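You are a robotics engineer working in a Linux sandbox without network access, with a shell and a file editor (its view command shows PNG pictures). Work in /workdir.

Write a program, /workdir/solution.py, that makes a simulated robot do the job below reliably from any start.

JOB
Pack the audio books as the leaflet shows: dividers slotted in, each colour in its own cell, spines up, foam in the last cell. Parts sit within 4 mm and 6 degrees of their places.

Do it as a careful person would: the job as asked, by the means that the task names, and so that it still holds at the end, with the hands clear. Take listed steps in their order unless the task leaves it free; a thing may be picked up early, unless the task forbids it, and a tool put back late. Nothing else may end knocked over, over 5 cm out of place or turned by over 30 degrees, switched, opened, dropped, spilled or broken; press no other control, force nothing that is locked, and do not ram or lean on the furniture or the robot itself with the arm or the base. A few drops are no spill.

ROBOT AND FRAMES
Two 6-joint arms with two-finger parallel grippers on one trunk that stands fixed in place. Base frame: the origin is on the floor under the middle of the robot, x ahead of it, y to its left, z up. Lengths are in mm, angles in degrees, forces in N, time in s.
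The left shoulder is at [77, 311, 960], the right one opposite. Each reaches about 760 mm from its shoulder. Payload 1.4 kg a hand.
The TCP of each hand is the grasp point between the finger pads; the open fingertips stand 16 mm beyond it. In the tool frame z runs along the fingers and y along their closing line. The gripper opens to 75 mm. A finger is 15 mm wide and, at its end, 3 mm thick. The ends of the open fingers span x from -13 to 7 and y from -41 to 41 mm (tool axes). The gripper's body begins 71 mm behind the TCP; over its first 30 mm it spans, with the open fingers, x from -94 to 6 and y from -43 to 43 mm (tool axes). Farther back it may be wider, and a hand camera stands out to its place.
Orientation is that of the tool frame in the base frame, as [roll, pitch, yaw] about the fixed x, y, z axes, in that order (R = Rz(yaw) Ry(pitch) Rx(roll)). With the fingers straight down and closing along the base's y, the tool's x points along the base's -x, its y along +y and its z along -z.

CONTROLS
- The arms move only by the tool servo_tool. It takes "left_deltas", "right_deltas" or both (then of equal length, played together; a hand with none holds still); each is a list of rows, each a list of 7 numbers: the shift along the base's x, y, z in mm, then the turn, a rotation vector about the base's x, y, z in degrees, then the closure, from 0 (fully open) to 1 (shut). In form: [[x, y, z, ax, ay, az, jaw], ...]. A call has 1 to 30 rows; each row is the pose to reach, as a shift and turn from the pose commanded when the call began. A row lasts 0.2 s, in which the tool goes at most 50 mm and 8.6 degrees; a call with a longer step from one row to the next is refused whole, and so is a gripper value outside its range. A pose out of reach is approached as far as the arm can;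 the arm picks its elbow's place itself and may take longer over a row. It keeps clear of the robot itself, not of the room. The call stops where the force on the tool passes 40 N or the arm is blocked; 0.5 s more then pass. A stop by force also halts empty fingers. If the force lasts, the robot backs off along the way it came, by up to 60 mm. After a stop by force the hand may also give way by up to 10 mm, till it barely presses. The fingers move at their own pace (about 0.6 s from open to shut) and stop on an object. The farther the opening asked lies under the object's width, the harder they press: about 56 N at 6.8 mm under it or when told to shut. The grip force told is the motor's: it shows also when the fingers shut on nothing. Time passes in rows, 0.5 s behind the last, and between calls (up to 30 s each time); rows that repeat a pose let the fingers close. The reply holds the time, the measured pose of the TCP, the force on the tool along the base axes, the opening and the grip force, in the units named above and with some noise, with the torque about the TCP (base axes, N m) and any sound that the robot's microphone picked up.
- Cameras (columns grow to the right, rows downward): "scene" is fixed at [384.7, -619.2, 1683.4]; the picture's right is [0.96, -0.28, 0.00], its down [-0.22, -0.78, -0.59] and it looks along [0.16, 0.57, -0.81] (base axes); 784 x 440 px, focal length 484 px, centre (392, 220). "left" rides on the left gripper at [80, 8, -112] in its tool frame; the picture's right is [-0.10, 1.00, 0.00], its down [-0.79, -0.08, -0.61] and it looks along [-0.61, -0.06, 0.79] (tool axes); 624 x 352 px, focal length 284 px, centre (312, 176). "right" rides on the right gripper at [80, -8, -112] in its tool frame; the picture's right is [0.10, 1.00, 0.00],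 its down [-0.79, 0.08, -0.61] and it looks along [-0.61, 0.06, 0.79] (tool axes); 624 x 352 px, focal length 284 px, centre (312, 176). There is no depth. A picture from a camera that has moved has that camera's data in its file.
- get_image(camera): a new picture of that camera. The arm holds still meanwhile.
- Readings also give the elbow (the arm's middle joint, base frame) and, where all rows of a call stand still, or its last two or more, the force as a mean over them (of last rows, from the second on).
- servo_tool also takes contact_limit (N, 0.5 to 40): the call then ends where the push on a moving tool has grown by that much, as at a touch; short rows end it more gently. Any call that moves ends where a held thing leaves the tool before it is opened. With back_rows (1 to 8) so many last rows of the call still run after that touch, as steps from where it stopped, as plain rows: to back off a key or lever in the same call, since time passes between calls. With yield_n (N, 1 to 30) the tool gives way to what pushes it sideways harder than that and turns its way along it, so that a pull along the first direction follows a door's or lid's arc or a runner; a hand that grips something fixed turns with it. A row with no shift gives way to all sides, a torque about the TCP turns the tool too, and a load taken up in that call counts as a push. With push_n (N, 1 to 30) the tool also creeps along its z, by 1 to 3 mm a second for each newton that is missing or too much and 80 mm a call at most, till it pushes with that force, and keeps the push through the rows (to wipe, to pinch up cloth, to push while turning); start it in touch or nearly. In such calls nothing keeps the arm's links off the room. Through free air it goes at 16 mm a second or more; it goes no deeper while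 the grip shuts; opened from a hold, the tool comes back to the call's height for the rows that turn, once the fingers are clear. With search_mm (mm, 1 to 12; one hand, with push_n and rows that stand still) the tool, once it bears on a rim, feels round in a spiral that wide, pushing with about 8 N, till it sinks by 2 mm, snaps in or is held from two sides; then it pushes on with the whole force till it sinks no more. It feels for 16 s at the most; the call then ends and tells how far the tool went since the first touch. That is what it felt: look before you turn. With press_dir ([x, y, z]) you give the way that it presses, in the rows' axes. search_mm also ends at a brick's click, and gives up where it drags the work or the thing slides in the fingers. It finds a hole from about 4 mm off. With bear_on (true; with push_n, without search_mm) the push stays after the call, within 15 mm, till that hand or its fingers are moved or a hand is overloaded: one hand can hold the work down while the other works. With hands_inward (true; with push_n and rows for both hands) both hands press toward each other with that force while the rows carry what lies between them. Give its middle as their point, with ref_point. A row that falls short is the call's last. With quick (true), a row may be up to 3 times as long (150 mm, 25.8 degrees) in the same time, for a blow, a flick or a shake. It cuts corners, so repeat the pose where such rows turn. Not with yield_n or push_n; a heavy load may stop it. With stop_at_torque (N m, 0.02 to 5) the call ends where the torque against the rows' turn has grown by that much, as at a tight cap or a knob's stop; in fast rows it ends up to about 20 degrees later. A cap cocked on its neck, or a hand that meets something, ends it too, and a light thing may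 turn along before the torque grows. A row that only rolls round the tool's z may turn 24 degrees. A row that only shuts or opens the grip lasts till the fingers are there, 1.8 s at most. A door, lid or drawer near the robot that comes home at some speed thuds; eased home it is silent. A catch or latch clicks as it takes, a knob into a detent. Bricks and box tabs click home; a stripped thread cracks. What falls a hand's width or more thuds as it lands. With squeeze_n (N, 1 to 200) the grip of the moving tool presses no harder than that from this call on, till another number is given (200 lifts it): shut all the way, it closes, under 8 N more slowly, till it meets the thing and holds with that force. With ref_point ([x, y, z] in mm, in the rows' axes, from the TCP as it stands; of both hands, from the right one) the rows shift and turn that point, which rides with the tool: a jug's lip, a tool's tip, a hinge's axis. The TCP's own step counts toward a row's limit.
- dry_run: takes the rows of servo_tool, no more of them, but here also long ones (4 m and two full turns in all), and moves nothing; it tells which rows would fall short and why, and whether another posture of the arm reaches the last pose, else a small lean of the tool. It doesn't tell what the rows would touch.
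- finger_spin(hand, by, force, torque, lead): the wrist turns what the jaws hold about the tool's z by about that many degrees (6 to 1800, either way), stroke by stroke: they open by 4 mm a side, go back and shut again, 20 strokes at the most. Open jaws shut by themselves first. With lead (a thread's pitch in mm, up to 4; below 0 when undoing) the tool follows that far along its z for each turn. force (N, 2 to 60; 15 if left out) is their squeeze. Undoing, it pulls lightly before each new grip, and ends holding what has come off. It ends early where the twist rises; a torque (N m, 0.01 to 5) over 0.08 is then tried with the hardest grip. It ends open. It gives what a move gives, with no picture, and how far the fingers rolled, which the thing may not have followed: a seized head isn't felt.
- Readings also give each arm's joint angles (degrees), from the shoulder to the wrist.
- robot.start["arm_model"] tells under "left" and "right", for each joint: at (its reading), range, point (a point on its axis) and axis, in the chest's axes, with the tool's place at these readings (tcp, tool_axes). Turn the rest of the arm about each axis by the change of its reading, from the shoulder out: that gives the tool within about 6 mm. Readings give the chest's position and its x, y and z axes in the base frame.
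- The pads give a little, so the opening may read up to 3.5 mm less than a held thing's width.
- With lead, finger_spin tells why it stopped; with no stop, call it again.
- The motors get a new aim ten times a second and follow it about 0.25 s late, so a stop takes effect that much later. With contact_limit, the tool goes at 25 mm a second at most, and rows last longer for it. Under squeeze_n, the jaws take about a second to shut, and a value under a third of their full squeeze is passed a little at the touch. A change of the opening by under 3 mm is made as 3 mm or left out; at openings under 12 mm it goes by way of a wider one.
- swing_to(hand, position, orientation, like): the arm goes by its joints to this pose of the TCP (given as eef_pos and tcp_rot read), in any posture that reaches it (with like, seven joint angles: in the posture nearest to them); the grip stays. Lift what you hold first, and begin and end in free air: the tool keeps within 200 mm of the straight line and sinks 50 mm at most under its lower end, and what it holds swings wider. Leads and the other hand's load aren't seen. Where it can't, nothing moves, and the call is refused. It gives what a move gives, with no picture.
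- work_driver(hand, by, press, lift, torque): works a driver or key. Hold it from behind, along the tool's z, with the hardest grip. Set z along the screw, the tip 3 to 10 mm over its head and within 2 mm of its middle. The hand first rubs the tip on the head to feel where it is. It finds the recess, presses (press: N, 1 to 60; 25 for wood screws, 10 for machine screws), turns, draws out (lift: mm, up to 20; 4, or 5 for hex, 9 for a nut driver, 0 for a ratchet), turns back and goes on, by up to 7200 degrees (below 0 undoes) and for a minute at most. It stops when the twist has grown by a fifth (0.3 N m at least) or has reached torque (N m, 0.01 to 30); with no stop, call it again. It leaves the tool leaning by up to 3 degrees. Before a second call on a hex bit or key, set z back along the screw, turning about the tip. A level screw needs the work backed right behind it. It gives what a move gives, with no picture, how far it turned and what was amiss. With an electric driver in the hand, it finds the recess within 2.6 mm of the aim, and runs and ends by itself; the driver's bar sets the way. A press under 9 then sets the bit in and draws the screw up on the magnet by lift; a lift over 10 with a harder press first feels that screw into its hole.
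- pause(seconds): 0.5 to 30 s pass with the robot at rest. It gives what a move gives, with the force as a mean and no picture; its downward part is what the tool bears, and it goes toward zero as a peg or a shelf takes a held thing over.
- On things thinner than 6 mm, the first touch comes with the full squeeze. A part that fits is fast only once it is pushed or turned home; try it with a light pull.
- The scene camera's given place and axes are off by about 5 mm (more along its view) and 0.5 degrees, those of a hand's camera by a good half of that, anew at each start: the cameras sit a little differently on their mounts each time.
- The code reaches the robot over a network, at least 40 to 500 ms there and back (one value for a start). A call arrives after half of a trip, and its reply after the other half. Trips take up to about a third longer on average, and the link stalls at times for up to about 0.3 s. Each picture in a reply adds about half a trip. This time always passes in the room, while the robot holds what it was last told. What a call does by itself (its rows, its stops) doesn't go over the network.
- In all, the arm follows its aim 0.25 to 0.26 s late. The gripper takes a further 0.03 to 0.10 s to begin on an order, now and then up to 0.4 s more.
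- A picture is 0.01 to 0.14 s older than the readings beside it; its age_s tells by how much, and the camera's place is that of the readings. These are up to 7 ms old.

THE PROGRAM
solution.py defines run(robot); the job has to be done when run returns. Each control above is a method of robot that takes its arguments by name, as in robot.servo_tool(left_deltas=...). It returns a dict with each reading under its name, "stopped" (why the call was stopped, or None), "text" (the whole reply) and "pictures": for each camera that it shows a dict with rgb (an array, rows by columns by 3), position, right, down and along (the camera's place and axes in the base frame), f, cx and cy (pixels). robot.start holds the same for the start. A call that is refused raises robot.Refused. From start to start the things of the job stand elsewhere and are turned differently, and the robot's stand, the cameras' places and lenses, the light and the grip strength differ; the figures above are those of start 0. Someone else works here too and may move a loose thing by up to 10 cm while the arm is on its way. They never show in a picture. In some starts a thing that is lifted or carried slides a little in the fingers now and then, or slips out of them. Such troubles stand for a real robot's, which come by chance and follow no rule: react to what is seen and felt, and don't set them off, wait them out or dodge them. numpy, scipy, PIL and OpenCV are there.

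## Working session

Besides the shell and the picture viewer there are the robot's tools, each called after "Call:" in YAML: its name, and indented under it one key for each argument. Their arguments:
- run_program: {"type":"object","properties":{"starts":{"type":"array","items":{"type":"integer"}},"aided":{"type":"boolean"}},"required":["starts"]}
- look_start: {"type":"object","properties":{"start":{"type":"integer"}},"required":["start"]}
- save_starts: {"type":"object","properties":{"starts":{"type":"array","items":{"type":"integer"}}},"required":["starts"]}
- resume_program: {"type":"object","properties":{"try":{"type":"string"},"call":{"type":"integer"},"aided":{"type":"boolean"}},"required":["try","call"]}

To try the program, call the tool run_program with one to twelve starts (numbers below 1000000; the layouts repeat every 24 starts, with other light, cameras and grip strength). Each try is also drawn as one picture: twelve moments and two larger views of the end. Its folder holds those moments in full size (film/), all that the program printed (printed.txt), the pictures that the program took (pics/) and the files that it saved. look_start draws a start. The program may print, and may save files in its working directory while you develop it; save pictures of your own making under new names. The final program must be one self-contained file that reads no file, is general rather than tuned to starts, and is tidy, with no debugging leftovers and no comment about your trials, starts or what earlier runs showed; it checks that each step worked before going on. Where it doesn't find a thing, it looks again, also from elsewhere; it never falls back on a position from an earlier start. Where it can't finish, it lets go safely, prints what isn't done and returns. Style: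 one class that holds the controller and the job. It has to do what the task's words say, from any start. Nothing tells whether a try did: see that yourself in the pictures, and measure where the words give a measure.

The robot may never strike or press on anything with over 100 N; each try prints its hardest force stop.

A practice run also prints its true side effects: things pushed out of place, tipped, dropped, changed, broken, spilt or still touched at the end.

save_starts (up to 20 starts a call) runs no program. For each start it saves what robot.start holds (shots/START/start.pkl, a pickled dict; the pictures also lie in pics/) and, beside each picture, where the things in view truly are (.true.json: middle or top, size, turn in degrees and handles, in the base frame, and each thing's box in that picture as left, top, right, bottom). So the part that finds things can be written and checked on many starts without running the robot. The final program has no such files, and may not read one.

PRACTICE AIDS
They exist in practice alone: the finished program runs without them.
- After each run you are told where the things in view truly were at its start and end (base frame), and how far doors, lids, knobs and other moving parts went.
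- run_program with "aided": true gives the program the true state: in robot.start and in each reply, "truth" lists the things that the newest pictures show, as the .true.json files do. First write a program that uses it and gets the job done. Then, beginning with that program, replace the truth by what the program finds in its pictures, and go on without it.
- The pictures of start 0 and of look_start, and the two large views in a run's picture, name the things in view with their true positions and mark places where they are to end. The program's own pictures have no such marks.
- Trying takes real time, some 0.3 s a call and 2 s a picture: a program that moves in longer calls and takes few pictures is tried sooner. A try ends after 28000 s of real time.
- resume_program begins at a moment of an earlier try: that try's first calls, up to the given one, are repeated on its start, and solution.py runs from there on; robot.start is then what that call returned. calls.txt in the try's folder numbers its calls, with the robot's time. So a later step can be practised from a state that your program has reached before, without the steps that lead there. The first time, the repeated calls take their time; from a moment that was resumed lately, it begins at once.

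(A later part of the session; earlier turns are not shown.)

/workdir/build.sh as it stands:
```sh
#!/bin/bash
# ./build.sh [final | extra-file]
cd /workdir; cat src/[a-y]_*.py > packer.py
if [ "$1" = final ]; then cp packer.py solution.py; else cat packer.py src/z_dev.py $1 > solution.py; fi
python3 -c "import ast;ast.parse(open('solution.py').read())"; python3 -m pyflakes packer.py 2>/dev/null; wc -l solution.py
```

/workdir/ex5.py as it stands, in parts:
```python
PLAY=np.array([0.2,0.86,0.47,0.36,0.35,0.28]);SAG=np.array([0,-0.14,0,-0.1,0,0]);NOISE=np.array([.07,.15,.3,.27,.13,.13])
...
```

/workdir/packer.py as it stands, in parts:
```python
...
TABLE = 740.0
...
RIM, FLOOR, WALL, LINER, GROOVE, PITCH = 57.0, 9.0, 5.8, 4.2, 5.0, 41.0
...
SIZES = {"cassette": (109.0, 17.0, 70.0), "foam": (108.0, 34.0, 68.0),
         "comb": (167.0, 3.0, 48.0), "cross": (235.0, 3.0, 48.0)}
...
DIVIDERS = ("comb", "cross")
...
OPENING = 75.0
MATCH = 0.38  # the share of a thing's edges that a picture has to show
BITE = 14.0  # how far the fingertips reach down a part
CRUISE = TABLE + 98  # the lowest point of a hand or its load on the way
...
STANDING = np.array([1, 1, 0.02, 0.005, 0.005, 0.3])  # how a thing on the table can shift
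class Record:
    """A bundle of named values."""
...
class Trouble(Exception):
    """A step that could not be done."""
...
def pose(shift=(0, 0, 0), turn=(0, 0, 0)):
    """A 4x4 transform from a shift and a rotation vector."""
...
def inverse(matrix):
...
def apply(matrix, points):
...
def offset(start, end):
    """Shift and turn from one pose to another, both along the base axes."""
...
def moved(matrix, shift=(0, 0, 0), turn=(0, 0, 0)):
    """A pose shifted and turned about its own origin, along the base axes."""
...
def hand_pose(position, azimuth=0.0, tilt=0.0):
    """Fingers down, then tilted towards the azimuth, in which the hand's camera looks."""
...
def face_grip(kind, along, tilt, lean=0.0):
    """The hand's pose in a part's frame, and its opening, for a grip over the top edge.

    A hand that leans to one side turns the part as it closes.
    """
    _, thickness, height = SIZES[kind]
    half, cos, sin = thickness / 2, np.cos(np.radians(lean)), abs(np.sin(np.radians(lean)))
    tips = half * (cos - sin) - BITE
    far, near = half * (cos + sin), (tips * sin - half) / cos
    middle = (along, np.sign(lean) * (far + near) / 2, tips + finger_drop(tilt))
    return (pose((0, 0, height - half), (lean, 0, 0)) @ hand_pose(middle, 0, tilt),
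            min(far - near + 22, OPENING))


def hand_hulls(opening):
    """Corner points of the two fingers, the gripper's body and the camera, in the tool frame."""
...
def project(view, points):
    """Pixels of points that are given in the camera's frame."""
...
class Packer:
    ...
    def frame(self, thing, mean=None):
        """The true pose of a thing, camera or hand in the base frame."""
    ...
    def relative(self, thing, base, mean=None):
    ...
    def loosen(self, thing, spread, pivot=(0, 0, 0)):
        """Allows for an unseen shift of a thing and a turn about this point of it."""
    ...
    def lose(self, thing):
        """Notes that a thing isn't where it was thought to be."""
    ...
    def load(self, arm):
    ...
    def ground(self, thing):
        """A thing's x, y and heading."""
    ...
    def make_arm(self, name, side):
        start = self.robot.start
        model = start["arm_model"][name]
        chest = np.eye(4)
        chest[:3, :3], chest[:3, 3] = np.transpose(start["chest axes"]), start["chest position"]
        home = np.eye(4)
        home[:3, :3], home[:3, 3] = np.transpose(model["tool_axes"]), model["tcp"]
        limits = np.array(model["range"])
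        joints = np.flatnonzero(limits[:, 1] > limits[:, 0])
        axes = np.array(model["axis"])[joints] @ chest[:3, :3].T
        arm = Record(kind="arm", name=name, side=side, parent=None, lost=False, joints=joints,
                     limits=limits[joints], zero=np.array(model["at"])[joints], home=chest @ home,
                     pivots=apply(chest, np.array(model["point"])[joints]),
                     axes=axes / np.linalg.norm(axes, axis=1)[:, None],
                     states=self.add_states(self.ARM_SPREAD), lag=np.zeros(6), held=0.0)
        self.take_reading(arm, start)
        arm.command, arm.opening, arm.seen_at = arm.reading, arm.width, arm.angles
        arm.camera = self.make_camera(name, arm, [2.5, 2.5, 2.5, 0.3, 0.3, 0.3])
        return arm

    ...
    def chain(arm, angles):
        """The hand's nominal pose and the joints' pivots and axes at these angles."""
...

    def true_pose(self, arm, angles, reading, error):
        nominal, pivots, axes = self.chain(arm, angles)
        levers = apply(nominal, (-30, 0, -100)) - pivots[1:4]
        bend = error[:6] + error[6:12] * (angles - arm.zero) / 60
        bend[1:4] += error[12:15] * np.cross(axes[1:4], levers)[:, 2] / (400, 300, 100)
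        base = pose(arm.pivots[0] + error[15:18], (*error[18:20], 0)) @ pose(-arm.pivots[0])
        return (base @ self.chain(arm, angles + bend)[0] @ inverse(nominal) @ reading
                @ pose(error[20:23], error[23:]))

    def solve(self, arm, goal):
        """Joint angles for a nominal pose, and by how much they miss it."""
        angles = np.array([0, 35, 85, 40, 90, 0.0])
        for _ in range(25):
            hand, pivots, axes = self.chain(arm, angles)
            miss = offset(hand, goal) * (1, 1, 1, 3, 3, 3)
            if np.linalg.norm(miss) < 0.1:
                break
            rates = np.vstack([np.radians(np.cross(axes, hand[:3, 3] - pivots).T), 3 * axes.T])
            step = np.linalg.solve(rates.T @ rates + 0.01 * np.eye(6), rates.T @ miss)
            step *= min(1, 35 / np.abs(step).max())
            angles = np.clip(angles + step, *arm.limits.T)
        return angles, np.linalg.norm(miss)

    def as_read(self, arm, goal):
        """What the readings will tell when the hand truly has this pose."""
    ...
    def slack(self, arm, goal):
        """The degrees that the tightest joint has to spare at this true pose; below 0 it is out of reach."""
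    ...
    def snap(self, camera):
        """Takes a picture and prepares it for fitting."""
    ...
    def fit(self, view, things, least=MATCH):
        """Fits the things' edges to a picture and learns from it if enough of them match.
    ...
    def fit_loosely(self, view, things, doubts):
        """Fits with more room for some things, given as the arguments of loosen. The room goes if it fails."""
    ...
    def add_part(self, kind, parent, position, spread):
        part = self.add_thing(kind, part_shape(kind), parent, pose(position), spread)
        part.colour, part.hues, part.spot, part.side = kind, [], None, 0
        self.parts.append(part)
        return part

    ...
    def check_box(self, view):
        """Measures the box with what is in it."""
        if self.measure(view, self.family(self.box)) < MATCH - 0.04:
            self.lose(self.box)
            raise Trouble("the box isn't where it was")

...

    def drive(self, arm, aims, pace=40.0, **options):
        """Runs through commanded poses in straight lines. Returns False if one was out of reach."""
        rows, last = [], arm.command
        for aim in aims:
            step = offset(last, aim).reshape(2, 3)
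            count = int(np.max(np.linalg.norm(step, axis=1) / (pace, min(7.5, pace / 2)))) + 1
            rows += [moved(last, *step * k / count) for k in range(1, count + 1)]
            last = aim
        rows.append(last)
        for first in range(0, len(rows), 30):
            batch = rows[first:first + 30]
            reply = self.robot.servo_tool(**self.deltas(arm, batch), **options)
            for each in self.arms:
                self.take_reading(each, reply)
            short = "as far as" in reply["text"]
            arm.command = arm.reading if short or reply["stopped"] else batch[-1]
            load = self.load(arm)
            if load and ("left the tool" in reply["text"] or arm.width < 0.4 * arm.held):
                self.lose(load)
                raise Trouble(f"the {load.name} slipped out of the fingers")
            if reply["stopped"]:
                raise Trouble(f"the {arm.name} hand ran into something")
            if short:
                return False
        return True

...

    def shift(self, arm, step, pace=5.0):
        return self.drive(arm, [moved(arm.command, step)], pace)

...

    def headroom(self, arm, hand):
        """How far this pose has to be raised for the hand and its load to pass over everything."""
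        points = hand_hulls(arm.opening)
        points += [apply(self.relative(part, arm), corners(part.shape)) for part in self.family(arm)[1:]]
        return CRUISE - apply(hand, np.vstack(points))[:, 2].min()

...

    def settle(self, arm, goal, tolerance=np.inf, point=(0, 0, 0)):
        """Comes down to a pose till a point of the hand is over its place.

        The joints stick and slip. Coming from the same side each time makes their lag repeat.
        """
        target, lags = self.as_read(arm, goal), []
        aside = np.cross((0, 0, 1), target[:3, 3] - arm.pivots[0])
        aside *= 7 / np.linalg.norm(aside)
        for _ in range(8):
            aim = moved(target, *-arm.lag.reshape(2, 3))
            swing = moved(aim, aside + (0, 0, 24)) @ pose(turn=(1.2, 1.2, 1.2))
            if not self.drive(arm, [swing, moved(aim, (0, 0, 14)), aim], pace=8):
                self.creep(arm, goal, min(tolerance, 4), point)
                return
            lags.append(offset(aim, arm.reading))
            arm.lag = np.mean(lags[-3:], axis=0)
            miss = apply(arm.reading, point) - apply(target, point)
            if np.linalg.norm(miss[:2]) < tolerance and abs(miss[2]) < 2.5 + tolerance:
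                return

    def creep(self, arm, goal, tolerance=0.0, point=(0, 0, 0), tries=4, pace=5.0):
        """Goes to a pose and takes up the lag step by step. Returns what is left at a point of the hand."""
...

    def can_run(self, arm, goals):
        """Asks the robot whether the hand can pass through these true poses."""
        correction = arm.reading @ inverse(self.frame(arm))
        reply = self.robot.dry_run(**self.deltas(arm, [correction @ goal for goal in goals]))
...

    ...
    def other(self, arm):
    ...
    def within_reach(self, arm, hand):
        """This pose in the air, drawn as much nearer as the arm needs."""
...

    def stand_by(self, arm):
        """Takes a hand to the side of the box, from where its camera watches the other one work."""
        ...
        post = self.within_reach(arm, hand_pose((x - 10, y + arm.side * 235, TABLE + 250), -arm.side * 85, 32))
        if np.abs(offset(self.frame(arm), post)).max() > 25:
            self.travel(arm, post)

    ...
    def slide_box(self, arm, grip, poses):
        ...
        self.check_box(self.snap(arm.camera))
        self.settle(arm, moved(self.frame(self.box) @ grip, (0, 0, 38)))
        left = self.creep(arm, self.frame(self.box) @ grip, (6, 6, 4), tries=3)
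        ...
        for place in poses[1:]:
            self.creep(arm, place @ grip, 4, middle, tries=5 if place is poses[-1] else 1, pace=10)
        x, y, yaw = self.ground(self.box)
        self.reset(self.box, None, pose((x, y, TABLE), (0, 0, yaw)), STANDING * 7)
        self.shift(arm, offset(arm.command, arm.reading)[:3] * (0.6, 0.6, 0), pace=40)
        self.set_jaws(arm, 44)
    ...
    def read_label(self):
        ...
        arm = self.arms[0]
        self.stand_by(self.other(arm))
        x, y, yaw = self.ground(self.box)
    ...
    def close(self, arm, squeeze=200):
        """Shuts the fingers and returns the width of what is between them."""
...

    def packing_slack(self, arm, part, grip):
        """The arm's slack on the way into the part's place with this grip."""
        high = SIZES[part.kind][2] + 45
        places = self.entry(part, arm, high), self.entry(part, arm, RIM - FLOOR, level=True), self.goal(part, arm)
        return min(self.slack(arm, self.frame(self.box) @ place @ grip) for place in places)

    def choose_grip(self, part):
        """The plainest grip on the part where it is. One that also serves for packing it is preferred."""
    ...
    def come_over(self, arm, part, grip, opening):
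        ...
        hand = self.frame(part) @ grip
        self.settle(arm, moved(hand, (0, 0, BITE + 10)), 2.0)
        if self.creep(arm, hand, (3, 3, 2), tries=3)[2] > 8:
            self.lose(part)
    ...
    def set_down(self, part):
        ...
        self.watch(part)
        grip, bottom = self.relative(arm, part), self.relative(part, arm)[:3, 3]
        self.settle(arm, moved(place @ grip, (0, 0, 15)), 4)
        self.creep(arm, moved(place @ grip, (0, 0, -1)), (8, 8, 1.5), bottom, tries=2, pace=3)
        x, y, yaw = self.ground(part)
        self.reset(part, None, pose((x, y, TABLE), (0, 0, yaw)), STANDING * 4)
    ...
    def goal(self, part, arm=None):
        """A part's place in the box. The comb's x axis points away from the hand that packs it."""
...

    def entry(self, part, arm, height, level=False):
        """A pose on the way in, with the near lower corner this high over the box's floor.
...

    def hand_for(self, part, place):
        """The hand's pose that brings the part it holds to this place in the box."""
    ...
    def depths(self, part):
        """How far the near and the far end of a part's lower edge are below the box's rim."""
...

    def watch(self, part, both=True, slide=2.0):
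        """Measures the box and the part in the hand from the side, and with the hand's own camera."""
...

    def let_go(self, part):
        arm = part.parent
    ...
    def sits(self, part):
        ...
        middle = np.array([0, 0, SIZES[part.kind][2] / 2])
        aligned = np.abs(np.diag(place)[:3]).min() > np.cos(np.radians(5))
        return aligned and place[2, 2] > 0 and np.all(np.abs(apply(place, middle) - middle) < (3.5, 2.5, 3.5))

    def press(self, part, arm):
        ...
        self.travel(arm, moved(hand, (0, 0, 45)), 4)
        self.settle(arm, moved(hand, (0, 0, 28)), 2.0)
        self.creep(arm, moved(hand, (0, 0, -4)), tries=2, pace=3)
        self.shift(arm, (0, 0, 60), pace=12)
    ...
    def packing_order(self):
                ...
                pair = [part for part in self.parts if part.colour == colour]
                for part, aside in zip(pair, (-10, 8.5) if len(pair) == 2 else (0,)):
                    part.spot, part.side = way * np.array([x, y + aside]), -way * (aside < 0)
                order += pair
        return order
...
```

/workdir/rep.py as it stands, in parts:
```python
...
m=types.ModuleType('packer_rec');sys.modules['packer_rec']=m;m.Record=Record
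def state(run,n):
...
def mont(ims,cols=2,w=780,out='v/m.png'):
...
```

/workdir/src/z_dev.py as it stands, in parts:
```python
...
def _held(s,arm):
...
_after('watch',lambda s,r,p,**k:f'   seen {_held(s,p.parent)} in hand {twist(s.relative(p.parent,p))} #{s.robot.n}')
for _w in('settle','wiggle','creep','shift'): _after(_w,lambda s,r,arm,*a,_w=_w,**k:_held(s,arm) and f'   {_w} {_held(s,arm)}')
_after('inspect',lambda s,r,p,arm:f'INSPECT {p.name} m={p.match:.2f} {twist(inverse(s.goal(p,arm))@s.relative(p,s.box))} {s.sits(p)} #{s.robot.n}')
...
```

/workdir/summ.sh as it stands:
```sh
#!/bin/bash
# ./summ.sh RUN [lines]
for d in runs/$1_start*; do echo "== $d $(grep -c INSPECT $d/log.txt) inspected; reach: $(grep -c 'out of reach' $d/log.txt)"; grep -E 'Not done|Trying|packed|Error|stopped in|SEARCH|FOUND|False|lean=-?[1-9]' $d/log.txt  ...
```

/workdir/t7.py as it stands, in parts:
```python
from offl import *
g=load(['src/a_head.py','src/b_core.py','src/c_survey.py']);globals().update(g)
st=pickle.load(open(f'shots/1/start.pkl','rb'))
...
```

```bash
cd /workdir; cp -r src src_v2; python3 - <<'EOF'
import re
def sub(path,old,new,cnt=1):
    s=open(path).read();assert old in s,(path,old[:60]);open(path,'w').write(s.replace(old,new,cnt))
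def between(path,a,b,new):
    s=open(path).read();i=s.index(a);j=s.index(b,i) if b else len(s);open(path,'w').write(s[:i]+new+s[j:])
A,B,D,E,F,G,H,Z=['src/'+n+'.py' for n in'a_head b_core d_move e_box f_take g_put h_job z_dev'.split()]
sub(A,'BITE = 14.0','BITE = 18.0')
sub(A,'min(far - near + 22, OPENING)','min(far - near + 19, OPENING)')
sub(B,'lag=np.zeros(6)','trim=np.zeros(6)')
sub(B,'''    def true_pose(self''','''    def jacobian(self, arm, angles):
        """The hand's shift and turn for a degree of each joint."""
        hand, pivots, axes = self.chain(arm, angles)
        return np.vstack([np.radians(np.cross(axes, hand[:3, 3] - pivots).T), axes.T])

    def true_pose(self''')
between(B,'        angles = np.array([0, 35, 85, 40, 90, 0.0])','            step = np.linalg.solve(rates.T @ rates','''        angles, weights = np.array([0, 35, 85, 40, 90, 0.0]), np.array([1, 1, 1, 3, 3, 3])
        for _ in range(25):
            miss = offset(self.chain(arm, angles)[0], goal) * weights
            if np.linalg.norm(miss) < 0.1:
                break
            rates = self.jacobian(arm, angles) * weights[:, None]
''')
between(D,'    def drive(self','        rows, last = [], arm.command','''    PLAY = np.array([0.2, 0.86, 0.47, 0.36, 0.35, 0.28])  # how far a moving joint trails its command
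    SAG = np.array([0, -0.14, 0, -0.1, 0, 0])
    JITTER = np.array([0.14, 0.3, 0.6, 0.54, 0.26, 0.26])  # smaller steps get only a part of the lead

    def send(self, arm, aims, pace=40.0, **options):
        """Runs through commanded poses in straight lines. Returns False if one was out of reach."""
''')
between(D,'    def shift(self','    def headroom','''    def drive(self, arm, aims, pace=40.0):
        """Takes the hand through poses as they are read. Each joint is led by as much as it trails."""
        commands, last = [], arm.reading
        for aim in aims:
            rates = self.jacobian(arm, self.solve(arm, aim)[0])
            steps = np.linalg.lstsq(rates, offset(last, aim), rcond=None)[0]
            lead = rates @ (self.SAG + self.PLAY * np.clip(steps / self.JITTER, -1, 1)) + arm.trim
            commands += [moved(each, lead[:3], lead[3:]) for each in (last, aim)]
            last = aim
        return self.send(arm, commands, pace)

    def shift(self, arm, step, pace=8.0):
        self.drive(arm, [moved(arm.reading, step)], pace)

    def set_jaws(self, arm, opening, **options):
        arm.opening = opening
        self.send(arm, [arm.command], **options)

    def travel(self, arm, goal, opening=OPENING):
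        """Goes to a true pose: up to a safe height, across, and down. An empty hand takes this opening."""
        if not self.load(arm):
            arm.opening = opening
        start, end = arm.reading, self.as_read(arm, goal)
        aims = [end]
        if np.abs(offset(start, end) * (1, 1, 0, 2, 2, 2)).max() > 22:
            rise = self.headroom(arm, self.frame(arm)), self.headroom(arm, goal)
            aims = [moved(aim, (0, 0, up)) for aim, up in zip((start, end), rise) if up > 5] + aims
        self.drive(arm, aims)

''')
between(D,'    def settle(self','    def can_run','''    def settle(self, arm, goal, across, other, point=(0, 0, 0)):
        """Corrects the hand in free air till a point of it is near its place: across the fingers, and otherwise."""
        target = self.as_read(arm, goal)
        for _ in range(9):
            miss = np.abs(apply(inverse(target) @ arm.reading, point) - point)
            if np.all(miss < (other, across, other)) and np.abs(offset(arm.reading, target)[3:]).max() < 0.6:
                return
            self.drive(arm, [target], pace=8)
            arm.trim = np.clip(arm.trim + 0.15 * offset(arm.reading, target), *np.outer((-1, 1), np.repeat((2, 0.3), 3)))
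        if miss.max() > 8:
            raise Trouble(f"the {arm.name} hand doesn't get to its place")

    def glide(self, arm, goals, pace=5.0):
        """Goes through true poses. Returns by how much the hand stays over the last one."""
        correction = self.as_read(arm, goals[-1]) @ inverse(goals[-1])
        self.drive(arm, [correction @ goal for goal in goals], pace)
        return self.frame(arm)[2, 3] - goals[-1][2, 3]

    def push(self, arm, goal, tolerance=0.0, point=(0, 0, 0), tries=4, pace=5.0):
        """Goes to a pose against resistance: each try adds to the command what is still missing."""
        target = self.as_read(arm, goal)
        for _ in range(tries):
            step = offset(arm.reading, target)
            self.send(arm, [moved(arm.command, step[:3], step[3:])], pace)
            if np.all(np.abs(apply(arm.reading, point) - apply(target, point)) < tolerance):
                break

    def wiggle(self, arm, point, shift, turn, sink):
        """Circles and turns about a point of the hand, wider and wider, while bearing down."""
        centre, aims = apply(arm.reading, point), []
        for k in range(1, 15):
            size, angle = min(k / 10, (14 - k) / 2, 1), k * 2 * np.pi / 5
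            step = (size * shift * np.cos(angle), size * shift * np.sin(angle), -sink * min(k / 3, 1))
            swivel = (0, 0, size * turn * np.sin(k * np.pi / 2))
            aims.append(pose(centre + step, swivel) @ pose(-centre) @ arm.reading)
        self.drive(arm, aims)

''')
between(D,'    def stand_by','        if np.abs(offset(self.frame(arm), post))','''    def stand_by(self, arm, ahead=0.0):
        """Takes a hand to the side of the box, from where its camera watches the other one work."""
        x, y, _ = self.ground(self.box)
        post = self.within_reach(arm, hand_pose((x + ahead, y + arm.side * 215, TABLE + 235), -arm.side * 88, 32))
''')
between(E,'        self.settle(arm, moved(self.frame(self.box) @ grip','            self.lose(self.box)','''        hand = self.frame(self.box) @ grip
        self.settle(arm, moved(hand, (0, 0, 34)), 3, 4)
        if self.glide(arm, [hand]) > 12 or not abs(self.close(arm) - WALL - LINER) < 4:
''')
sub(E,'self.creep(arm, place @ grip','self.push(arm, place @ grip')
sub(E,"self.shift(arm, offset(arm.command, arm.reading)[:3] * (0.6, 0.6, 0), pace=40)","self.drive(arm, [arm.reading])")
between(F,'    def packing_slack','    def choose_grip','''    def packing_slack(self, arm, part, grip):
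        """The arm's slack on the way into the part's place with this grip."""
        way = self.way_in(part, arm)
        places = moved(way.over, (0, 0, 15)), way.level[-1], self.goal(part, arm)
        return min(self.slack(arm, self.frame(self.box) @ place @ grip) for place in places)

''')
sub(F,'self.stand_by(self.other(arm))','self.stand_by(self.other(arm), part.spot[0])')
sub(F,'''        self.settle(arm, moved(hand, (0, 0, BITE + 10)), 2.0)
        if self.creep(arm, hand, (3, 3, 2), tries=3)[2] > 8:''','''        self.settle(arm, moved(hand, (0, 0, BITE + 7)), 1.8, 3)
        if self.glide(arm, [hand]) > 8:''')
sub(F,'''        grip, bottom = self.relative(arm, part), self.relative(part, arm)[:3, 3]
        self.settle(arm, moved(place @ grip, (0, 0, 15)), 4)
        self.creep(arm, moved(place @ grip, (0, 0, -1)), (8, 8, 1.5), bottom, tries=2, pace=3)
''','''        hand = place @ self.relative(arm, part)
        self.settle(arm, moved(hand, (0, 0, 15)), 3, 4)
        self.glide(arm, [moved(hand, (0, 0, -2))], pace=3)
''')
between(G,'    def entry','    def hand_for','''    def way_in(self, part, arm):
        """The poses in the box that a part goes through.

        It comes slanting, so that its near lower corner enters first. Then that corner is
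        drawn against the near side and the part is levelled, which brings the far corner in.
        """
        half, rim, tall = SIZES[part.kind][0] / 2, RIM - FLOOR, SIZES["cassette"][2]
        upper, lower = part.lanes

        def at(inward, aside, height, slant):
            return self.goal(part, arm) @ pose((inward - half, aside, height), (0, -slant, 0)) @ pose((half, 0, 0))

        if part.kind in DIVIDERS:
            slant = np.degrees(9 / half)
            return Record(over=at(1, 0, rim + 16, slant), aim=at(1, 0, rim + 4, slant), across=0.5,
                          corner=[at(1, 0, rim - 9, slant)],
                          level=[at(-1.5, 0, rim - 9, slant), at(-1.5, 0, rim - 13, 0)])
        return Record(over=at(5, upper, tall + 16, 8), aim=at(5, upper, tall + 5, 8), across=1.0,
                      corner=[at(5, upper, tall - 5, 8), at(5, lower, rim + 6, 8), at(5, lower, rim - 12, 8)],
                      level=[at(-4, lower, rim - 12, 8), at(-4, lower, rim - 24, 0)])

''')
between(G,'    def watch','    def let_go','''    def watch(self, part, slide=2.0):
        """Measures the box and the part in the hand, with the hand's own camera and from the side."""
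        arm = part.parent
        play, pivot = np.array([1, 0.02, 1, 0.03, 0.8, 0.03]), self.relative(arm, part)[:3, 3]
        self.loosen(part, slide * play, pivot)
        self.loosen(self.box, STANDING * 0.5)
        for camera in (arm.camera, self.other(arm).camera):
            view = self.snap(camera)
            self.check_box(view)
            if not self.fit(view, [part]) >= MATCH:
                self.fit_loosely(view, [part], [(part, 8 * play, pivot)])

    def put_in(self, part):
        arm, divider = part.parent, part.kind in DIVIDERS
        way = self.way_in(part, arm)

        def follow(places, pace=4.0):
            self.glide(arm, [self.hand_for(part, place) for place in places], pace)

        def corner():
            return apply(self.relative(part, arm), (-SIZES[part.kind][0] / 2, 0, 0))

        self.stand_by(self.other(arm), part.spot[0])
        self.travel(arm, self.hand_for(part, way.over))
        self.watch(part)
        self.settle(arm, self.hand_for(part, way.aim), way.across, 1.5, corner())
        follow(way.corner)
        if self.depths(part)[0] < 4.5:
            self.wiggle(arm, corner(), 3, 0, 7)
        self.watch(part, slide=1.0)
        if self.depths(part)[0] < 4:
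            raise Trouble(f"the {part.name} caught on the rim")
        follow(way.level, pace=3)
        self.watch(part, slide=1.0)
        if divider and self.depths(part).min() < 6:
            self.wiggle(arm, corner(), 1, 1.2, 6)
            self.watch(part, slide=1.0)
        if self.depths(part).min() < (5 if divider else 14):
            raise Trouble(f"the far end of the {part.name} doesn't go in")
        self.lower(part)

    def lower(self, part):
        """Lowers a part as far as the fingers have room, and works it free where it catches."""
        arm, place = part.parent, self.goal(part, part.parent) @ pose((0, 0, 1))
        tips = apply(place @ self.relative(arm, part), hand_hulls(0)[0])[:, 2].min()
        if part.kind not in DIVIDERS:
            level = RIM if abs(part.lanes[1]) > 3 else FLOOR + SIZES["cassette"][2]
            place = moved(place, (0, 0, max(level + 3 - tips, 0)))
        for _ in range(3):
            if self.glide(arm, [self.hand_for(part, place)]) < 4:
                break
            self.wiggle(arm, np.zeros(3), 2.5, 0.5, 6)
        self.watch(part, slide=1.0)
        if RIM - place[2, 3] - self.depths(part).min() > 9:
            raise Trouble(f"the {part.name} doesn't go down")

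''')
sub(G,"aligned = np.abs(np.diag(place)[:3]).min() > np.cos(np.radians(5))","aligned = np.abs(np.diag(place)[:3]).min() > np.cos(np.radians(7))")
sub(G,"(3.5, 2.5, 3.5)","(4, 3.5, 5.5)")
sub(G,'''        self.settle(arm, moved(hand, (0, 0, 28)), 2.0)
        self.creep(arm, moved(hand, (0, 0, -4)), tries=2, pace=3)''','''        self.settle(arm, moved(hand, (0, 0, 28)), 1.5, 3)
        self.glide(arm, [moved(hand, (0, 0, -8))], pace=3)''')
sub(H,'''                for part, aside in zip(pair, (-10, 8.5) if len(pair) == 2 else (0,)):
                    part.spot, part.side = way * np.array([x, y + aside]), -way * (aside < 0)
''','''                plans = ((-10.3, 5, 5), (8.5, 1.7, -1.5)) if len(pair) == 2 else ((0, 0, 0),)
                for part, (aside, *lanes) in zip(pair, plans):
                    part.spot, part.lanes = way * np.array([x, y + aside]), way * np.array(lanes)
''')
sub('src/c_survey.py','part.colour, part.hues, part.spot, part.side = kind, [], None, 0','part.colour, part.hues, part.spot, part.lanes = kind, [], None, (0, 0)')
sub(Z,"('settle','wiggle','creep','shift')","('settle','wiggle','glide','shift')")
sub(Z,"f'   {_w} {_held(s,arm)}'","f'   {_w} {_held(s,arm)} #{s.robot.n}'")
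EOF
./build.sh; grep -n 'creep\|\.side\b' packer.py | grep -v 'arm.side' | head
```

```text
1625 solution.py
1371:        turn = -90 * (arm or self.arms[0]).side if part.kind == "comb" else 0
```

Call:
run_program:
  starts: [49,55,58,68]

```text
start 49: the program ran to its end; ended at 260 s after 170 calls; force stops 0; side effects: none; picture: runs/014_start49/film.png
truly, at the start (base frame, mm): cassette box middle [697.0, -3.0, 768.0], turned 92.0 degrees; comb divider middle [495.0, 392.0, 770.0], turned 0.0 degrees; cross divider middle [495.0, 432.0, 770.0], turned 0.0 degrees; cross divider middle [495.0, -332.0, 770.0], turned 0.0 degrees; cross divider middle [495.0, -372.0, 770.0], turned 0.0 degrees; boxed cassette middle [429.0, -205.0, 781.0], turned -90.0 degrees; boxed cassette middle [561.0, 345.0, 781.0], turned -90.0 degrees; boxed cassette middle [561.0, -285.0, 781.0], turned -90.0 degrees; boxed cassette middle [561.0, 305.0, 781.0], turned -90.0 degrees; boxed cassette middle [429.0, -245.0, 781.0], turned -90.0 degrees; boxed cassette middle [429.0, 345.0, 781.0], turned -90.0 degrees; boxed cassette middle [429.0, -285.0, 781.0], turned -90.0 degrees; boxed cassette middle [561.0, 265.0, 781.0], turned -90.0 degrees; boxed cassette middle [429.0, 305.0, 781.0], turned -90.0 degrees; boxed cassette middle [561.0, -205.0, 781.0], turned -90.0 degrees; boxed cassette middle [429.0, -165.0, 781.0], turned -90.0 degrees
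truly, at the end (base frame, mm): cassette box middle [456.0, 12.0, 768.0], turned 89.0 degrees; comb divider middle [456.0, 13.0, 773.0], turned -91.0 degrees; cross divider middle [457.0, 53.0, 773.0], turned -1.0 degrees; cross divider middle [456.0, 12.0, 773.0], turned -1.0 degrees; cross divider middle [455.0, -28.0, 773.0], turned -1.0 degrees; boxed cassette middle [429.0, -205.0, 781.0], turned -90.0 degrees; boxed cassette middle [554.0, 230.0, 784.0], turned -91.0 degrees; boxed cassette middle [561.0, -285.0, 781.0], turned -90.0 degrees; boxed cassette middle [552.0, 201.0, 782.0], turned -91.0 degrees; boxed cassette middle [429.0, -245.0, 781.0], turned -90.0 degrees; boxed cassette middle [422.0, 249.0, 781.0], turned -91.0 degrees; boxed cassette middle [429.0, -285.0, 781.0], turned -90.0 degrees; boxed cassette middle [552.0, 166.0, 781.0], turned -91.0 degrees; boxed cassette middle [421.0, 209.0, 781.0], turned -91.0 degrees; boxed cassette middle [561.0, -205.0, 781.0], turned -90.0 degrees; boxed cassette middle [429.0, -165.0, 781.0], turned -90.0 degrees

start 55: the program ran to its end; ended at 1136 s after 656 calls; force stops 0; side effects: none; picture: runs/014_start55/film.png
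truly, at the start (base frame, mm): cassette box middle [646.0, 91.0, 768.0], turned -89.0 degrees; comb divider middle [495.0, 442.0, 770.0], turned 0.0 degrees; cross divider middle [495.0, 482.0, 770.0], turned 0.0 degrees; cross divider middle [495.0, -282.0, 770.0], turned 0.0 degrees; cross divider middle [495.0, -322.0, 770.0], turned 0.0 degrees; boxed cassette middle [429.0, -155.0, 781.0], turned -90.0 degrees; boxed cassette middle [561.0, 395.0, 781.0], turned -90.0 degrees; boxed cassette middle [561.0, -235.0, 781.0], turned -90.0 degrees; boxed cassette middle [561.0, 355.0, 781.0], turned -90.0 degrees; boxed cassette middle [429.0, -195.0, 781.0], turned -90.0 degrees; boxed cassette middle [429.0, 395.0, 781.0], turned -90.0 degrees; boxed cassette middle [429.0, -235.0, 781.0], turned -90.0 degrees; boxed cassette middle [561.0, 315.0, 781.0], turned -90.0 degrees; boxed cassette middle [429.0, 355.0, 781.0], turned -90.0 degrees; boxed cassette middle [561.0, -155.0, 781.0], turned -90.0 degrees; boxed cassette middle [429.0, -115.0, 781.0], turned -90.0 degrees
truly, at the end (base frame, mm): cassette box middle [456.0, 22.0, 768.0], turned -89.0 degrees; comb divider middle [458.0, 22.0, 773.0], turned -89.0 degrees; cross divider middle [457.0, 22.0, 773.0], turned 1.0 degrees; cross divider middle [457.0, -20.0, 773.0], turned 1.0 degrees; boxed cassette middle [514.0, 94.0, 784.0], turned -89.0 degrees; boxed cassette middle [514.0, 76.0, 784.0], turned -89.0 degrees; boxed cassette middle [515.0, 52.0, 784.0], turned -89.0 degrees; boxed cassette middle [515.0, 33.0, 784.0], turned -89.0 degrees; boxed cassette middle [515.0, 11.0, 784.0], turned -89.0 degrees; boxed cassette middle [515.0, -9.0, 784.0], turned -89.0 degrees; boxed cassette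 middle [516.0, -30.0, 784.0], turned -89.0 degrees; boxed cassette middle [515.0, -48.0, 784.0], turned -89.0 degrees; boxed cassette middle [401.0, 72.0, 784.0], turned -89.0 degrees; boxed cassette middle [399.0, 92.0, 784.0], turned -90.0 degrees; boxed cassette middle [402.0, 31.0, 784.0], turned -89.0 degrees; boxed cassette middle [398.0, 50.0, 784.0], turned -89.0 degrees

start 58: the program ran to its end; ended at 1109 s after 610 calls; force stops 0; side effects: none; picture: runs/014_start58/film.png
truly, at the start (base frame, mm): cassette box middle [636.0, 51.0, 768.0], turned -91.0 degrees; comb divider middle [495.0, 442.0, 770.0], turned 0.0 degrees; cross divider middle [495.0, 482.0, 770.0], turned 0.0 degrees; cross divider middle [495.0, -282.0, 770.0], turned 0.0 degrees; cross divider middle [495.0, -322.0, 770.0], turned 0.0 degrees; boxed cassette middle [429.0, -155.0, 781.0], turned -90.0 degrees; boxed cassette middle [561.0, 395.0, 781.0], turned -90.0 degrees; boxed cassette middle [561.0, -235.0, 781.0], turned -90.0 degrees; boxed cassette middle [561.0, 355.0, 781.0], turned -90.0 degrees; boxed cassette middle [429.0, -195.0, 781.0], turned -90.0 degrees; boxed cassette middle [429.0, 395.0, 781.0], turned -90.0 degrees; boxed cassette middle [429.0, -235.0, 781.0], turned -90.0 degrees; boxed cassette middle [561.0, 315.0, 781.0], turned -90.0 degrees; boxed cassette middle [429.0, 355.0, 781.0], turned -90.0 degrees; boxed cassette middle [561.0, -155.0, 781.0], turned -90.0 degrees; boxed cassette middle [429.0, -115.0, 781.0], turned -90.0 degrees
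truly, at the end (base frame, mm): cassette box middle [451.0, 22.0, 768.0], turned -90.0 degrees; comb divider middle [451.0, 22.0, 773.0], turned -90.0 degrees; cross divider middle [451.0, 22.0, 773.0], turned 0.0 degrees; cross divider middle [451.0, -20.0, 773.0], turned 0.0 degrees; boxed cassette middle [507.0, 89.0, 784.0], turned -90.0 degrees; boxed cassette middle [509.0, 72.0, 784.0], turned -90.0 degrees; boxed cassette middle [508.0, 52.0, 784.0], turned -90.0 degrees; boxed cassette middle [510.0, 35.0, 784.0], turned -90.0 degrees; boxed cassette middle [507.0, 10.0, 784.0], turned -90.0 degrees; boxed cassette middle [510.0, -8.0, 784.0], turned -90.0 degrees; boxed cassette middle [507.0, -32.0, 784.0], turned -90.0 degrees; boxed cassette middle [510.0, -49.0, 784.0], turned -90.0 degrees; boxed cassette middle [394.0, 73.0, 784.0], turned -90.0 degrees; boxed cassette middle [393.0, 93.0, 784.0], turned -90.0 degrees; boxed cassette middle [393.0, 32.0, 784.0], turned -90.0 degrees; boxed cassette middle [393.0, 51.0, 784.0], turned -90.0 degrees

start 68: the program ran to its end; ended at 731 s after 540 calls; force stops 0; side effects: tapes green1 is still touched; picture: runs/014_start68/film.png
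truly, at the start (base frame, mm): cassette box middle [611.0, 52.0, 768.0], turned -90.0 degrees; comb divider middle [495.0, 442.0, 770.0], turned 0.0 degrees; cross divider middle [495.0, 482.0, 770.0], turned 0.0 degrees; cross divider middle [495.0, -282.0, 770.0], turned 0.0 degrees; cross divider middle [495.0, -322.0, 770.0], turned 0.0 degrees; boxed cassette middle [429.0, -155.0, 781.0], turned -90.0 degrees; boxed cassette middle [561.0, 395.0, 781.0], turned -90.0 degrees; boxed cassette middle [561.0, -235.0, 781.0], turned -90.0 degrees; boxed cassette middle [561.0, 355.0, 781.0], turned -90.0 degrees; boxed cassette middle [429.0, -195.0, 781.0], turned -90.0 degrees; boxed cassette middle [429.0, 395.0, 781.0], turned -90.0 degrees; boxed cassette middle [429.0, -235.0, 781.0], turned -90.0 degrees; boxed cassette middle [561.0, 315.0, 781.0], turned -90.0 degrees; boxed cassette middle [429.0, 355.0, 781.0], turned -90.0 degrees; boxed cassette middle [561.0, -155.0, 781.0], turned -90.0 degrees; boxed cassette middle [429.0, -115.0, 781.0], turned -90.0 degrees
truly, at the end (base frame, mm): cassette box middle [455.0, 21.0, 768.0], turned -90.0 degrees; comb divider middle [455.0, 20.0, 773.0], turned -90.0 degrees; cross divider middle [454.0, 62.0, 773.0], turned 0.0 degrees; cross divider middle [455.0, 20.0, 773.0], turned 0.0 degrees; cross divider middle [455.0, -20.0, 773.0], turned 0.0 degrees; boxed cassette middle [511.0, 90.0, 784.0], turned -90.0 degrees; boxed cassette middle [513.0, 73.0, 784.0], turned -90.0 degrees; boxed cassette middle [511.0, 48.0, 784.0], turned -90.0 degrees; boxed cassette middle [514.0, 31.0, 784.0], turned -90.0 degrees; boxed cassette middle [513.0, 11.0, 784.0], turned -90.0 degrees; boxed cassette middle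 [514.0, -6.0, 784.0], turned -90.0 degrees; boxed cassette middle [511.0, -32.0, 784.0], turned -89.0 degrees; boxed cassette middle [515.0, -50.0, 784.0], turned -90.0 degrees; boxed cassette middle [399.0, 73.0, 784.0], turned -90.0 degrees; boxed cassette middle [280.0, -431.0, 967.0], turned -90.0 degrees; boxed cassette middle [429.0, -115.0, 781.0], turned -90.0 degrees
```

```bash
cd /workdir; ./summ.sh 014 14; grep -c wiggle runs/014*/log.txt
```

```text
== runs/014_start49 4 inspected; reach: 0
Trying again: the cross divider caught on the rim
Trying again: the red cassette isn't where it was
SEARCH 1 red cassette [561.2 332.2 746.2]
    raise KeyError("search")
KeyError: 'search'
== runs/014_start55 16 inspected; reach: 1
Trying again: the box isn't where it was
   !! call 520 865.8 stopped in row 8 (left hand): the held thing left the tool;  [[431.8, 314.8, 880.9]]
Trying again: the purple cassette slipped out of the fingers
SEARCH 1 purple cassette [420.7 305.8 811.9]
Trying again: the fingers missed the purple cassette
SEARCH 2 purple cassette [429.3 305.4 746.4]
Trying again: the fingers missed the purple cassette
SEARCH 3 purple cassette [434.3 305.2 746.5]
Trying again: the fingers missed the purple cassette
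SEARCH 4 purple cassette [436.4 305.1 746.6]
Trying again: the fingers missed the purple cassette
SEARCH 5 purple cassette [438.9 304.9 746.6]
Trying again: the fingers missed the purple cassette
SEARCH 6 purple cassette [437.1 305.  746.6]
== runs/014_start58 19 inspected; reach: 8
GRIP foam left along=0 tilt=5 lean=38 serves=False cost=234 #571
The box is packed.
== runs/014_start68 13 inspected; reach: 110
Trying again: the green cassette caught on the rim
Trying again: the right hand doesn't get to its place
Trying again: the right hand doesn't get to its place
Trying again: the right hand doesn't get to its place
Trying again: the right hand doesn't get to its place
Trying again: the right hand doesn't get to its place
Trying again: the right hand doesn't get to its place
Trying again: the right hand doesn't get to its place
Trying again: the green cassette caught on the rim
Not done: the green cassette caught on the rim
runs/014_start49/log.txt:0
runs/014_start55/log.txt:0
runs/014_start58/log.txt:4
runs/014_start68/log.txt:3
```

```bash
cd /workdir; tail -32 runs/014_start49/log.txt | head -18 | cut -c1-150; echo; grep -B14 "caught on the rim" runs/014_start49/log.txt | grep -v '  fit' | cut -c1-150; echo; grep -B8 -A6 "box isn't" runs/014_start55/log.txt | cut -c1-150; echo;  grep -A16 "SEARCH 1" runs/014_start55/log.txt | cut -c1-150; echo; awk '/INSPECT green/,0' runs/014_start68/log.txt | grep -v '  fit'| head -24 | cut -c1-220
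```

```text
      fit 136 view 61 left rackx22 m=0.13 z=1.9
      fit 137 view 61 left rackx8 m=0.11 z=2.0
Trying again: the red cassette isn't where it was
      fit 138 view 62 left rackx21 m=0.35 z=4.7
      fit 139 view 62 left rackx21 m=0.34 z=2.8
      fit 140 view 62 left rackx21 m=0.35 z=4.7
      fit 141 view 63 left rackx21 m=0.17 z=1.7
      fit 142 view 63 left rackx21 m=0.18 z=1.2
      fit 143 view 63 left rackx21 m=0.17 z=1.8
      fit 144 view 64 left rackx21 m=0.19 z=3.0
      fit 145 view 64 left rackx21 m=0.19 z=1.5
      fit 146 view 64 left rackx21 m=0.19 z=3.0
SEARCH 1 red cassette [561.2 332.2 746.2]
      fit 147 view 64 left cassettex1 m=0.28 z=2.0
Traceback (most recent call last):
  File "solution.py", line 1623, in run
    try: _main(Packer(_Tap(robot)))
         ~~~~~^^^^^^^^^^^^^^^^^^^^^

   seen [-122.9   43.6   70.2] [112.1  44.2  72.2] in hand [-65.8   0.1  46.8   0.1 168.4  -0.1] #76
   settle [-119.3   42.2   62. ] [115.2  42.   77.8] #85
   glide [-120.8   42.    48.1] [113.8  41.7  61.5] #86
   seen [-122.9   41.8   56.4] [110.5  42.6  29.2] in hand [-72.3   0.   46.9   0.  158.5  -0.5] #88
Trying again: the cross divider caught on the rim

      fit 283 view 142 right cassettex1 m=nan 
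      fit 284 view 143 left boxx12 m=0.68 z=1.7
      fit 285 view 143 left cassettex1 m=0.86 z=0.7
   seen [  4.  -53.3  32.1] [113.  -53.6  32.5] in hand [ -4.   -0.2  65.8   0.4 167.7   0.6] #358
      fit 286 view 144 left boxx13 m=0.69 z=2.0
      fit 287 view 145 right boxx13 m=0.33 z=2.2
      fit 288 view 145 right rackx22 m=0.34 z=4.2
      fit 289 view 145 right boxx13 m=0.33 z=2.2
Trying again: the box isn't where it was
   place box [444.9  15.7] 0 0.57
      fit 290 view 146 scene boxx13 m=0.69 z=0.6
      fit 291 view 148 left boxx13 m=0.55 z=5.0
GRIP green cassette left along=0 tilt=5 lean=0 serves=True cost=5 #369
      fit 292 view 149 left rackx4 m=0.60 z=2.4
   over m=0.80 [-0.5  0.3 -0.9  0.1 -0.3 -0. ]

SEARCH 1 purple cassette [420.7 305.8 811.9]
      fit 399 view 207 left cassettex1 m=0.52 z=2.3
GRIP purple cassette left along=0 tilt=5 lean=0 serves=True cost=5 #528
      fit 400 view 208 left rackx2 m=0.44 z=2.9
   over m=0.40 [-0.2 -0.8 -1.1 -0.  -0.2 -0. ]
   closed 0.0
Trying again: the fingers missed the purple cassette
      fit 401 view 209 left rackx21 m=0.55 z=1.8
      fit 402 view 210 left rackx21 m=0.52 z=2.0
      fit 403 view 211 left rackx21 m=0.54 z=2.6
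SEARCH 2 purple cassette [429.3 305.4 746.4]
      fit 404 view 211 left cassettex1 m=0.53 z=0.6
GRIP purple cassette left along=0 tilt=5 lean=0 serves=True cost=5 #543
      fit 405 view 212 left rackx2 m=0.44 z=2.9
   over m=0.37 [-1.  -0.3 -0.7  0.1 -0.3  0.2]
   closed 0.0
Trying again: the fingers missed the purple cassette

INSPECT green cassette m=0.68 [1.6 1.  1.2 0.4 0.4 0.1] True #397
GRIP green cassette right along=-12 tilt=18 lean=0 serves=True cost=18 #397
   over m=0.81 [ 0.8 -1.   1.6 -0.   0.3  0. ]
   closed 16.3
   shift [  43.8 -179.1   88.5] [ 152.8 -179.4   85. ] #405
   !! call 406 621.9 right hand out of reach, approached as far as the arm can: row 11 (row 11: the arm would meet the other arm; short by 5.0 mm and 0.0 degrees) [[384.9, 95.5, 904.2]]
   seen [-102.5   67.    86.9] [  5.5  67.4 101.5] in hand [-12.4  -0.2  65.3  -0.1 162.8   0.2] #408
   settle [-107.9   70.9   82.9] [ 0.  70.1 98.1] #409
   !! call 410 625.2 right hand out of reach, approached as far as the arm can: row 2 (row 2: the arm would meet the other arm; short by 3.0 mm and 0.0 degrees) [[379.6, 97.4, 898.9]]
   glide [-108.2   70.9   81.4] [-0.3 70.3 96.6] #410
   !! call 411 628.0 right hand out of reach, approached as far as the arm can: row 11 (row 11: the arm would meet the other arm; short by 3.0 mm and 0.0 degrees) [[380.6, 98.6, 893.4]]
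   wiggle [-106.8   72.8   75.7] [ 1.1 72.  91.4] #411
   seen [-106.6   72.2   74.8] [ 1.2 71.5 90.9] in hand [-12.8  -0.3  65.7  -0.1 162.8   0.3] #413
Trying again: the green cassette caught on the rim
   !! call 414 629.8 right hand out of reach, approached as far as the arm can: row 2 (row 2: the arm would meet the other arm; short by 8.0 mm and 0.0 degrees) [[380.6, 98.5, 893.4]]
   shift [-107.    72.1   74.9] [ 0.9 71.6 91. ] #414
   !! call 415 630.6 right hand out of reach, approached as far as the arm can: row 1 (row 1: the arm would meet the other arm; short by 3.0 mm and 0.0 degrees) [[380.6, 98.5, 893.4]]
   seen [-106.5   72.    74.5] [ 1.3 71.3 90.7] in hand [-12.9  -0.3  65.9  -0.2 162.8   0.5] #417
   !! call 418 632.5 right hand out of reach, approached as far as the arm can: row 2 (row 2: the arm would meet the other arm; short by 3.0 mm and 1.0 degrees) [[380.6, 98.5, 893.4]]
   !! call 419 633.2 right hand out of reach, approached as far as the arm can: row 1 (row 1: the arm would meet the other arm; short by 3.0 mm and 1.0 degrees) [[380.6, 98.5, 893.4]]
   !! call 420 634.0 right hand out of reach, approached as far as the arm can: row 1 (row 1: the arm would meet the other arm; short by 3.0 mm and 1.0 degrees) [[380.6, 98.5, 893.4]]
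   !! call 421 634.8 right hand out of reach, approached as far as the arm can: row 1 (row 1: the arm would meet the other arm; short by 3.0 mm and 1.0 degrees) [[380.6, 98.5, 893.4]]
   !! call 422 636.0 right hand out of reach, approached as far as the arm can: row 3 (row 3: the arm would meet the other arm; short by 7.0 mm and 1.0 degrees) [[380.6, 98.5, 893.4]]
   !! call 423 637.0 right hand out of reach, approached as far as the arm can: row 2 (row 2: the arm would meet the other arm; short by 4.0 mm and 1.0 degrees) [[380.6, 98.5, 893.4]]
```

```bash
cd /workdir; export OMP_NUM_THREADS=1 OPENBLAS_NUM_THREADS=1; python3 - <<'EOF'
from rep import *
mont([cv2.imread(f'runs/014_start55/view{n}.png') for n in(205,206,207,208)])
import re
for s in(49,55,58,68):
    L=[l for l in open(f'runs/014_start{s}/log.txt') if '#' in l and '!!' not in l];n=[int(l.split('#')[1]) for l in L]
    print(s,[n[i]-n[i-1] for i in range(len(L)) if L[i].startswith('   settle')])
EOF
grep -B3 -A2 wiggle runs/014_start58/log.txt | grep -v '  fit' | cut -c1-120
```

```text
49 [2, 9, 3, 3, 4]
55 [2, 3, 9, 2, 3, 7, 2, 3, 2, 5, 2, 4, 3, 9, 9, 5, 1]
58 [1, 2, 6, 2, 2, 5, 2, 3, 5, 6, 9, 9, 5, 2, 7, 2, 2, 9, 1, 1]
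68 [3, 1, 2, 2, 1, 5, 9, 4, 3, 9, 1, 9, 3, 1, 9, 9]
   seen [ 0.9 80.2 47.8] [  1.5 -86.8  51.7] in hand [-63.6  -0.1  47.4   0.2 170.4   0.4] #79
   wiggle [ 0.5 80.3 41.5] [  1.  -86.6  45.5] #80
--
   seen [ 0.7 80.2 40.8] [  1.3 -86.7  45.1] in hand [-63.9  -0.1  47.8   0.2 170.4   0.4] #82
   glide [-0.2 79.7 20. ] [ -0.4 -87.3  22.9] #83
   wiggle [-0.  79.8 18.5] [  0.7 -87.1  22. ] #84
   glide [-0.2 79.8 18.2] [  0.1 -87.2  20.8] #85
   wiggle [ 0.2 80.3 16. ] [  1.4 -86.7  19.8] #86
   glide [-0.1 80.  15.6] [  0.6 -87.   18.8] #87
   wiggle [-0.3 80.3 11.9] [  1.  -86.6  16. ] #88
```

View /workdir/v/m.png

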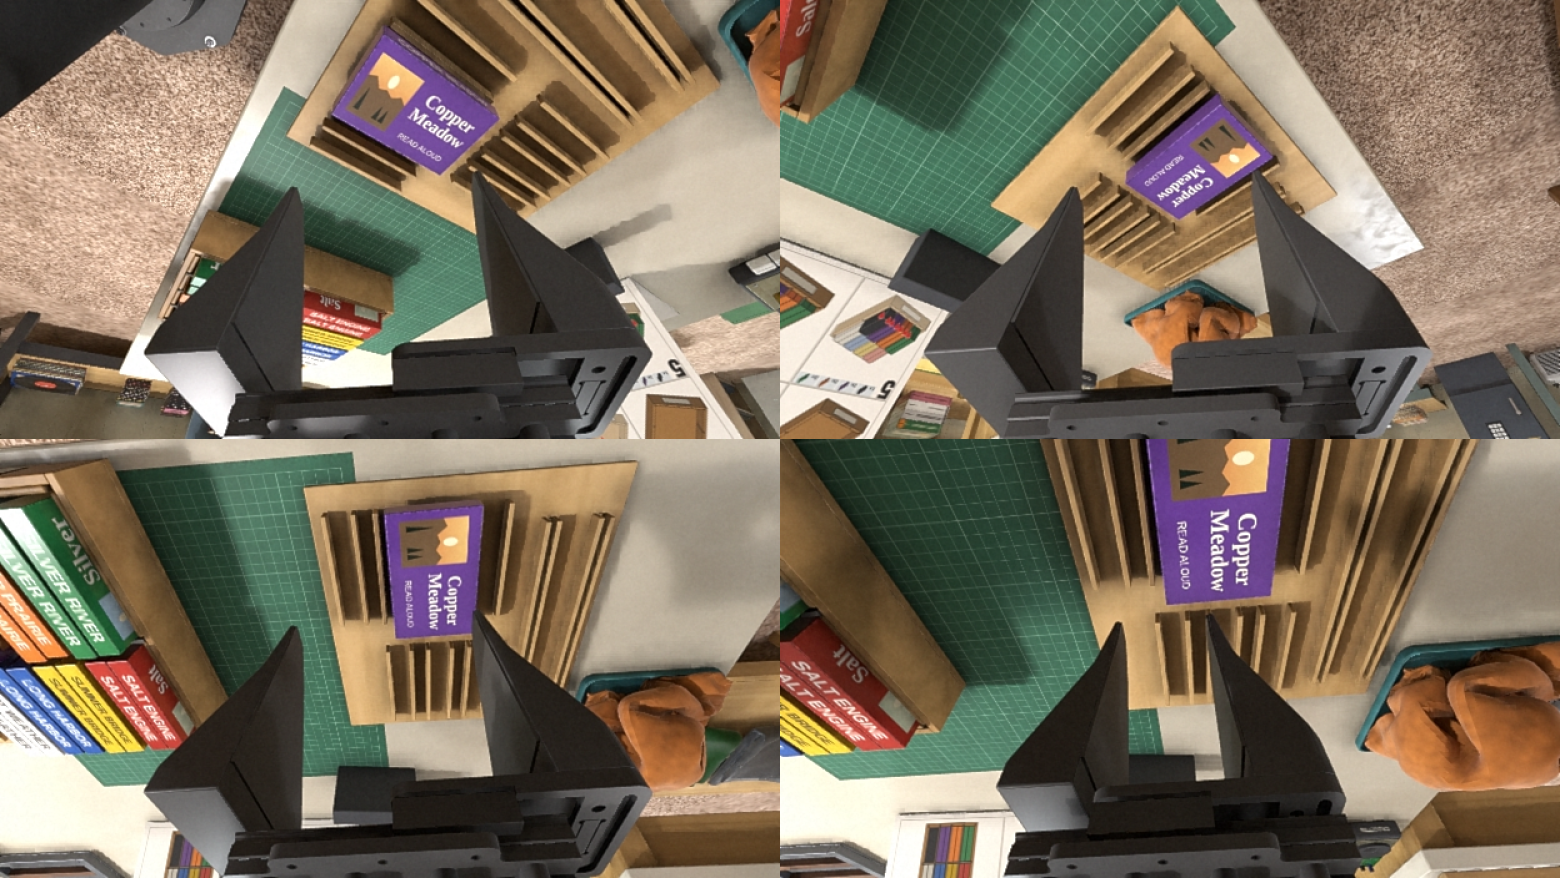

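```bash
cd /workdir; export OMP_NUM_THREADS=1 OPENBLAS_NUM_THREADS=1; cat > t15.py <<'EOF'
from rep import *
# rectified faces of held cassettes, from the side views
tiles=[]
for s in(58,55):
    L=open(f'runs/014_start{s}/log.txt').read().split('\n');row=[];seen=set()
    for i,l in enumerate(L):
        if l.startswith('   shift') and 'cassettex1' in L[i+4]:
            P,v,things,a,k=state(f'runs/014_start{s}',int(L[i+4].split()[1]));p=things[0]
            if p.colour in seen or p.kind!='cassette': continue
            seen.add(p.colour);P.fit(v,things);M=P.relative(p,v.camera);f=np.sign(apply(inverse(M),(0,0,0))[1])
            X,Z=np.meshgrid(np.linspace(60,-60,216)*f,np.linspace(76,-6,148))
            px=project(v,apply(M,np.dstack([X,X*0+8.5*f,Z])));row.append(cv2.remap(v.rgb[...,::-1].astype(np.uint8),px.astype(np.float32),None,cv2.INTER_CUBIC))
    tiles.append(np.hstack(row+[row[0]*0]*(7-len(row))))
im=cv2.imread('runs/014_start55/view205.png')[10:150,250:420];im2=cv2.imread('runs/014_start55/view206.png')[50:190,260:430]
tiles.append(cv2.resize(np.hstack([im,im2]),(1512,623),interpolation=cv2.INTER_CUBIC))
cv2.imwrite('v/m.png',np.vstack(tiles))
EOF
python3 t15.py
```

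```text
(no output)
```

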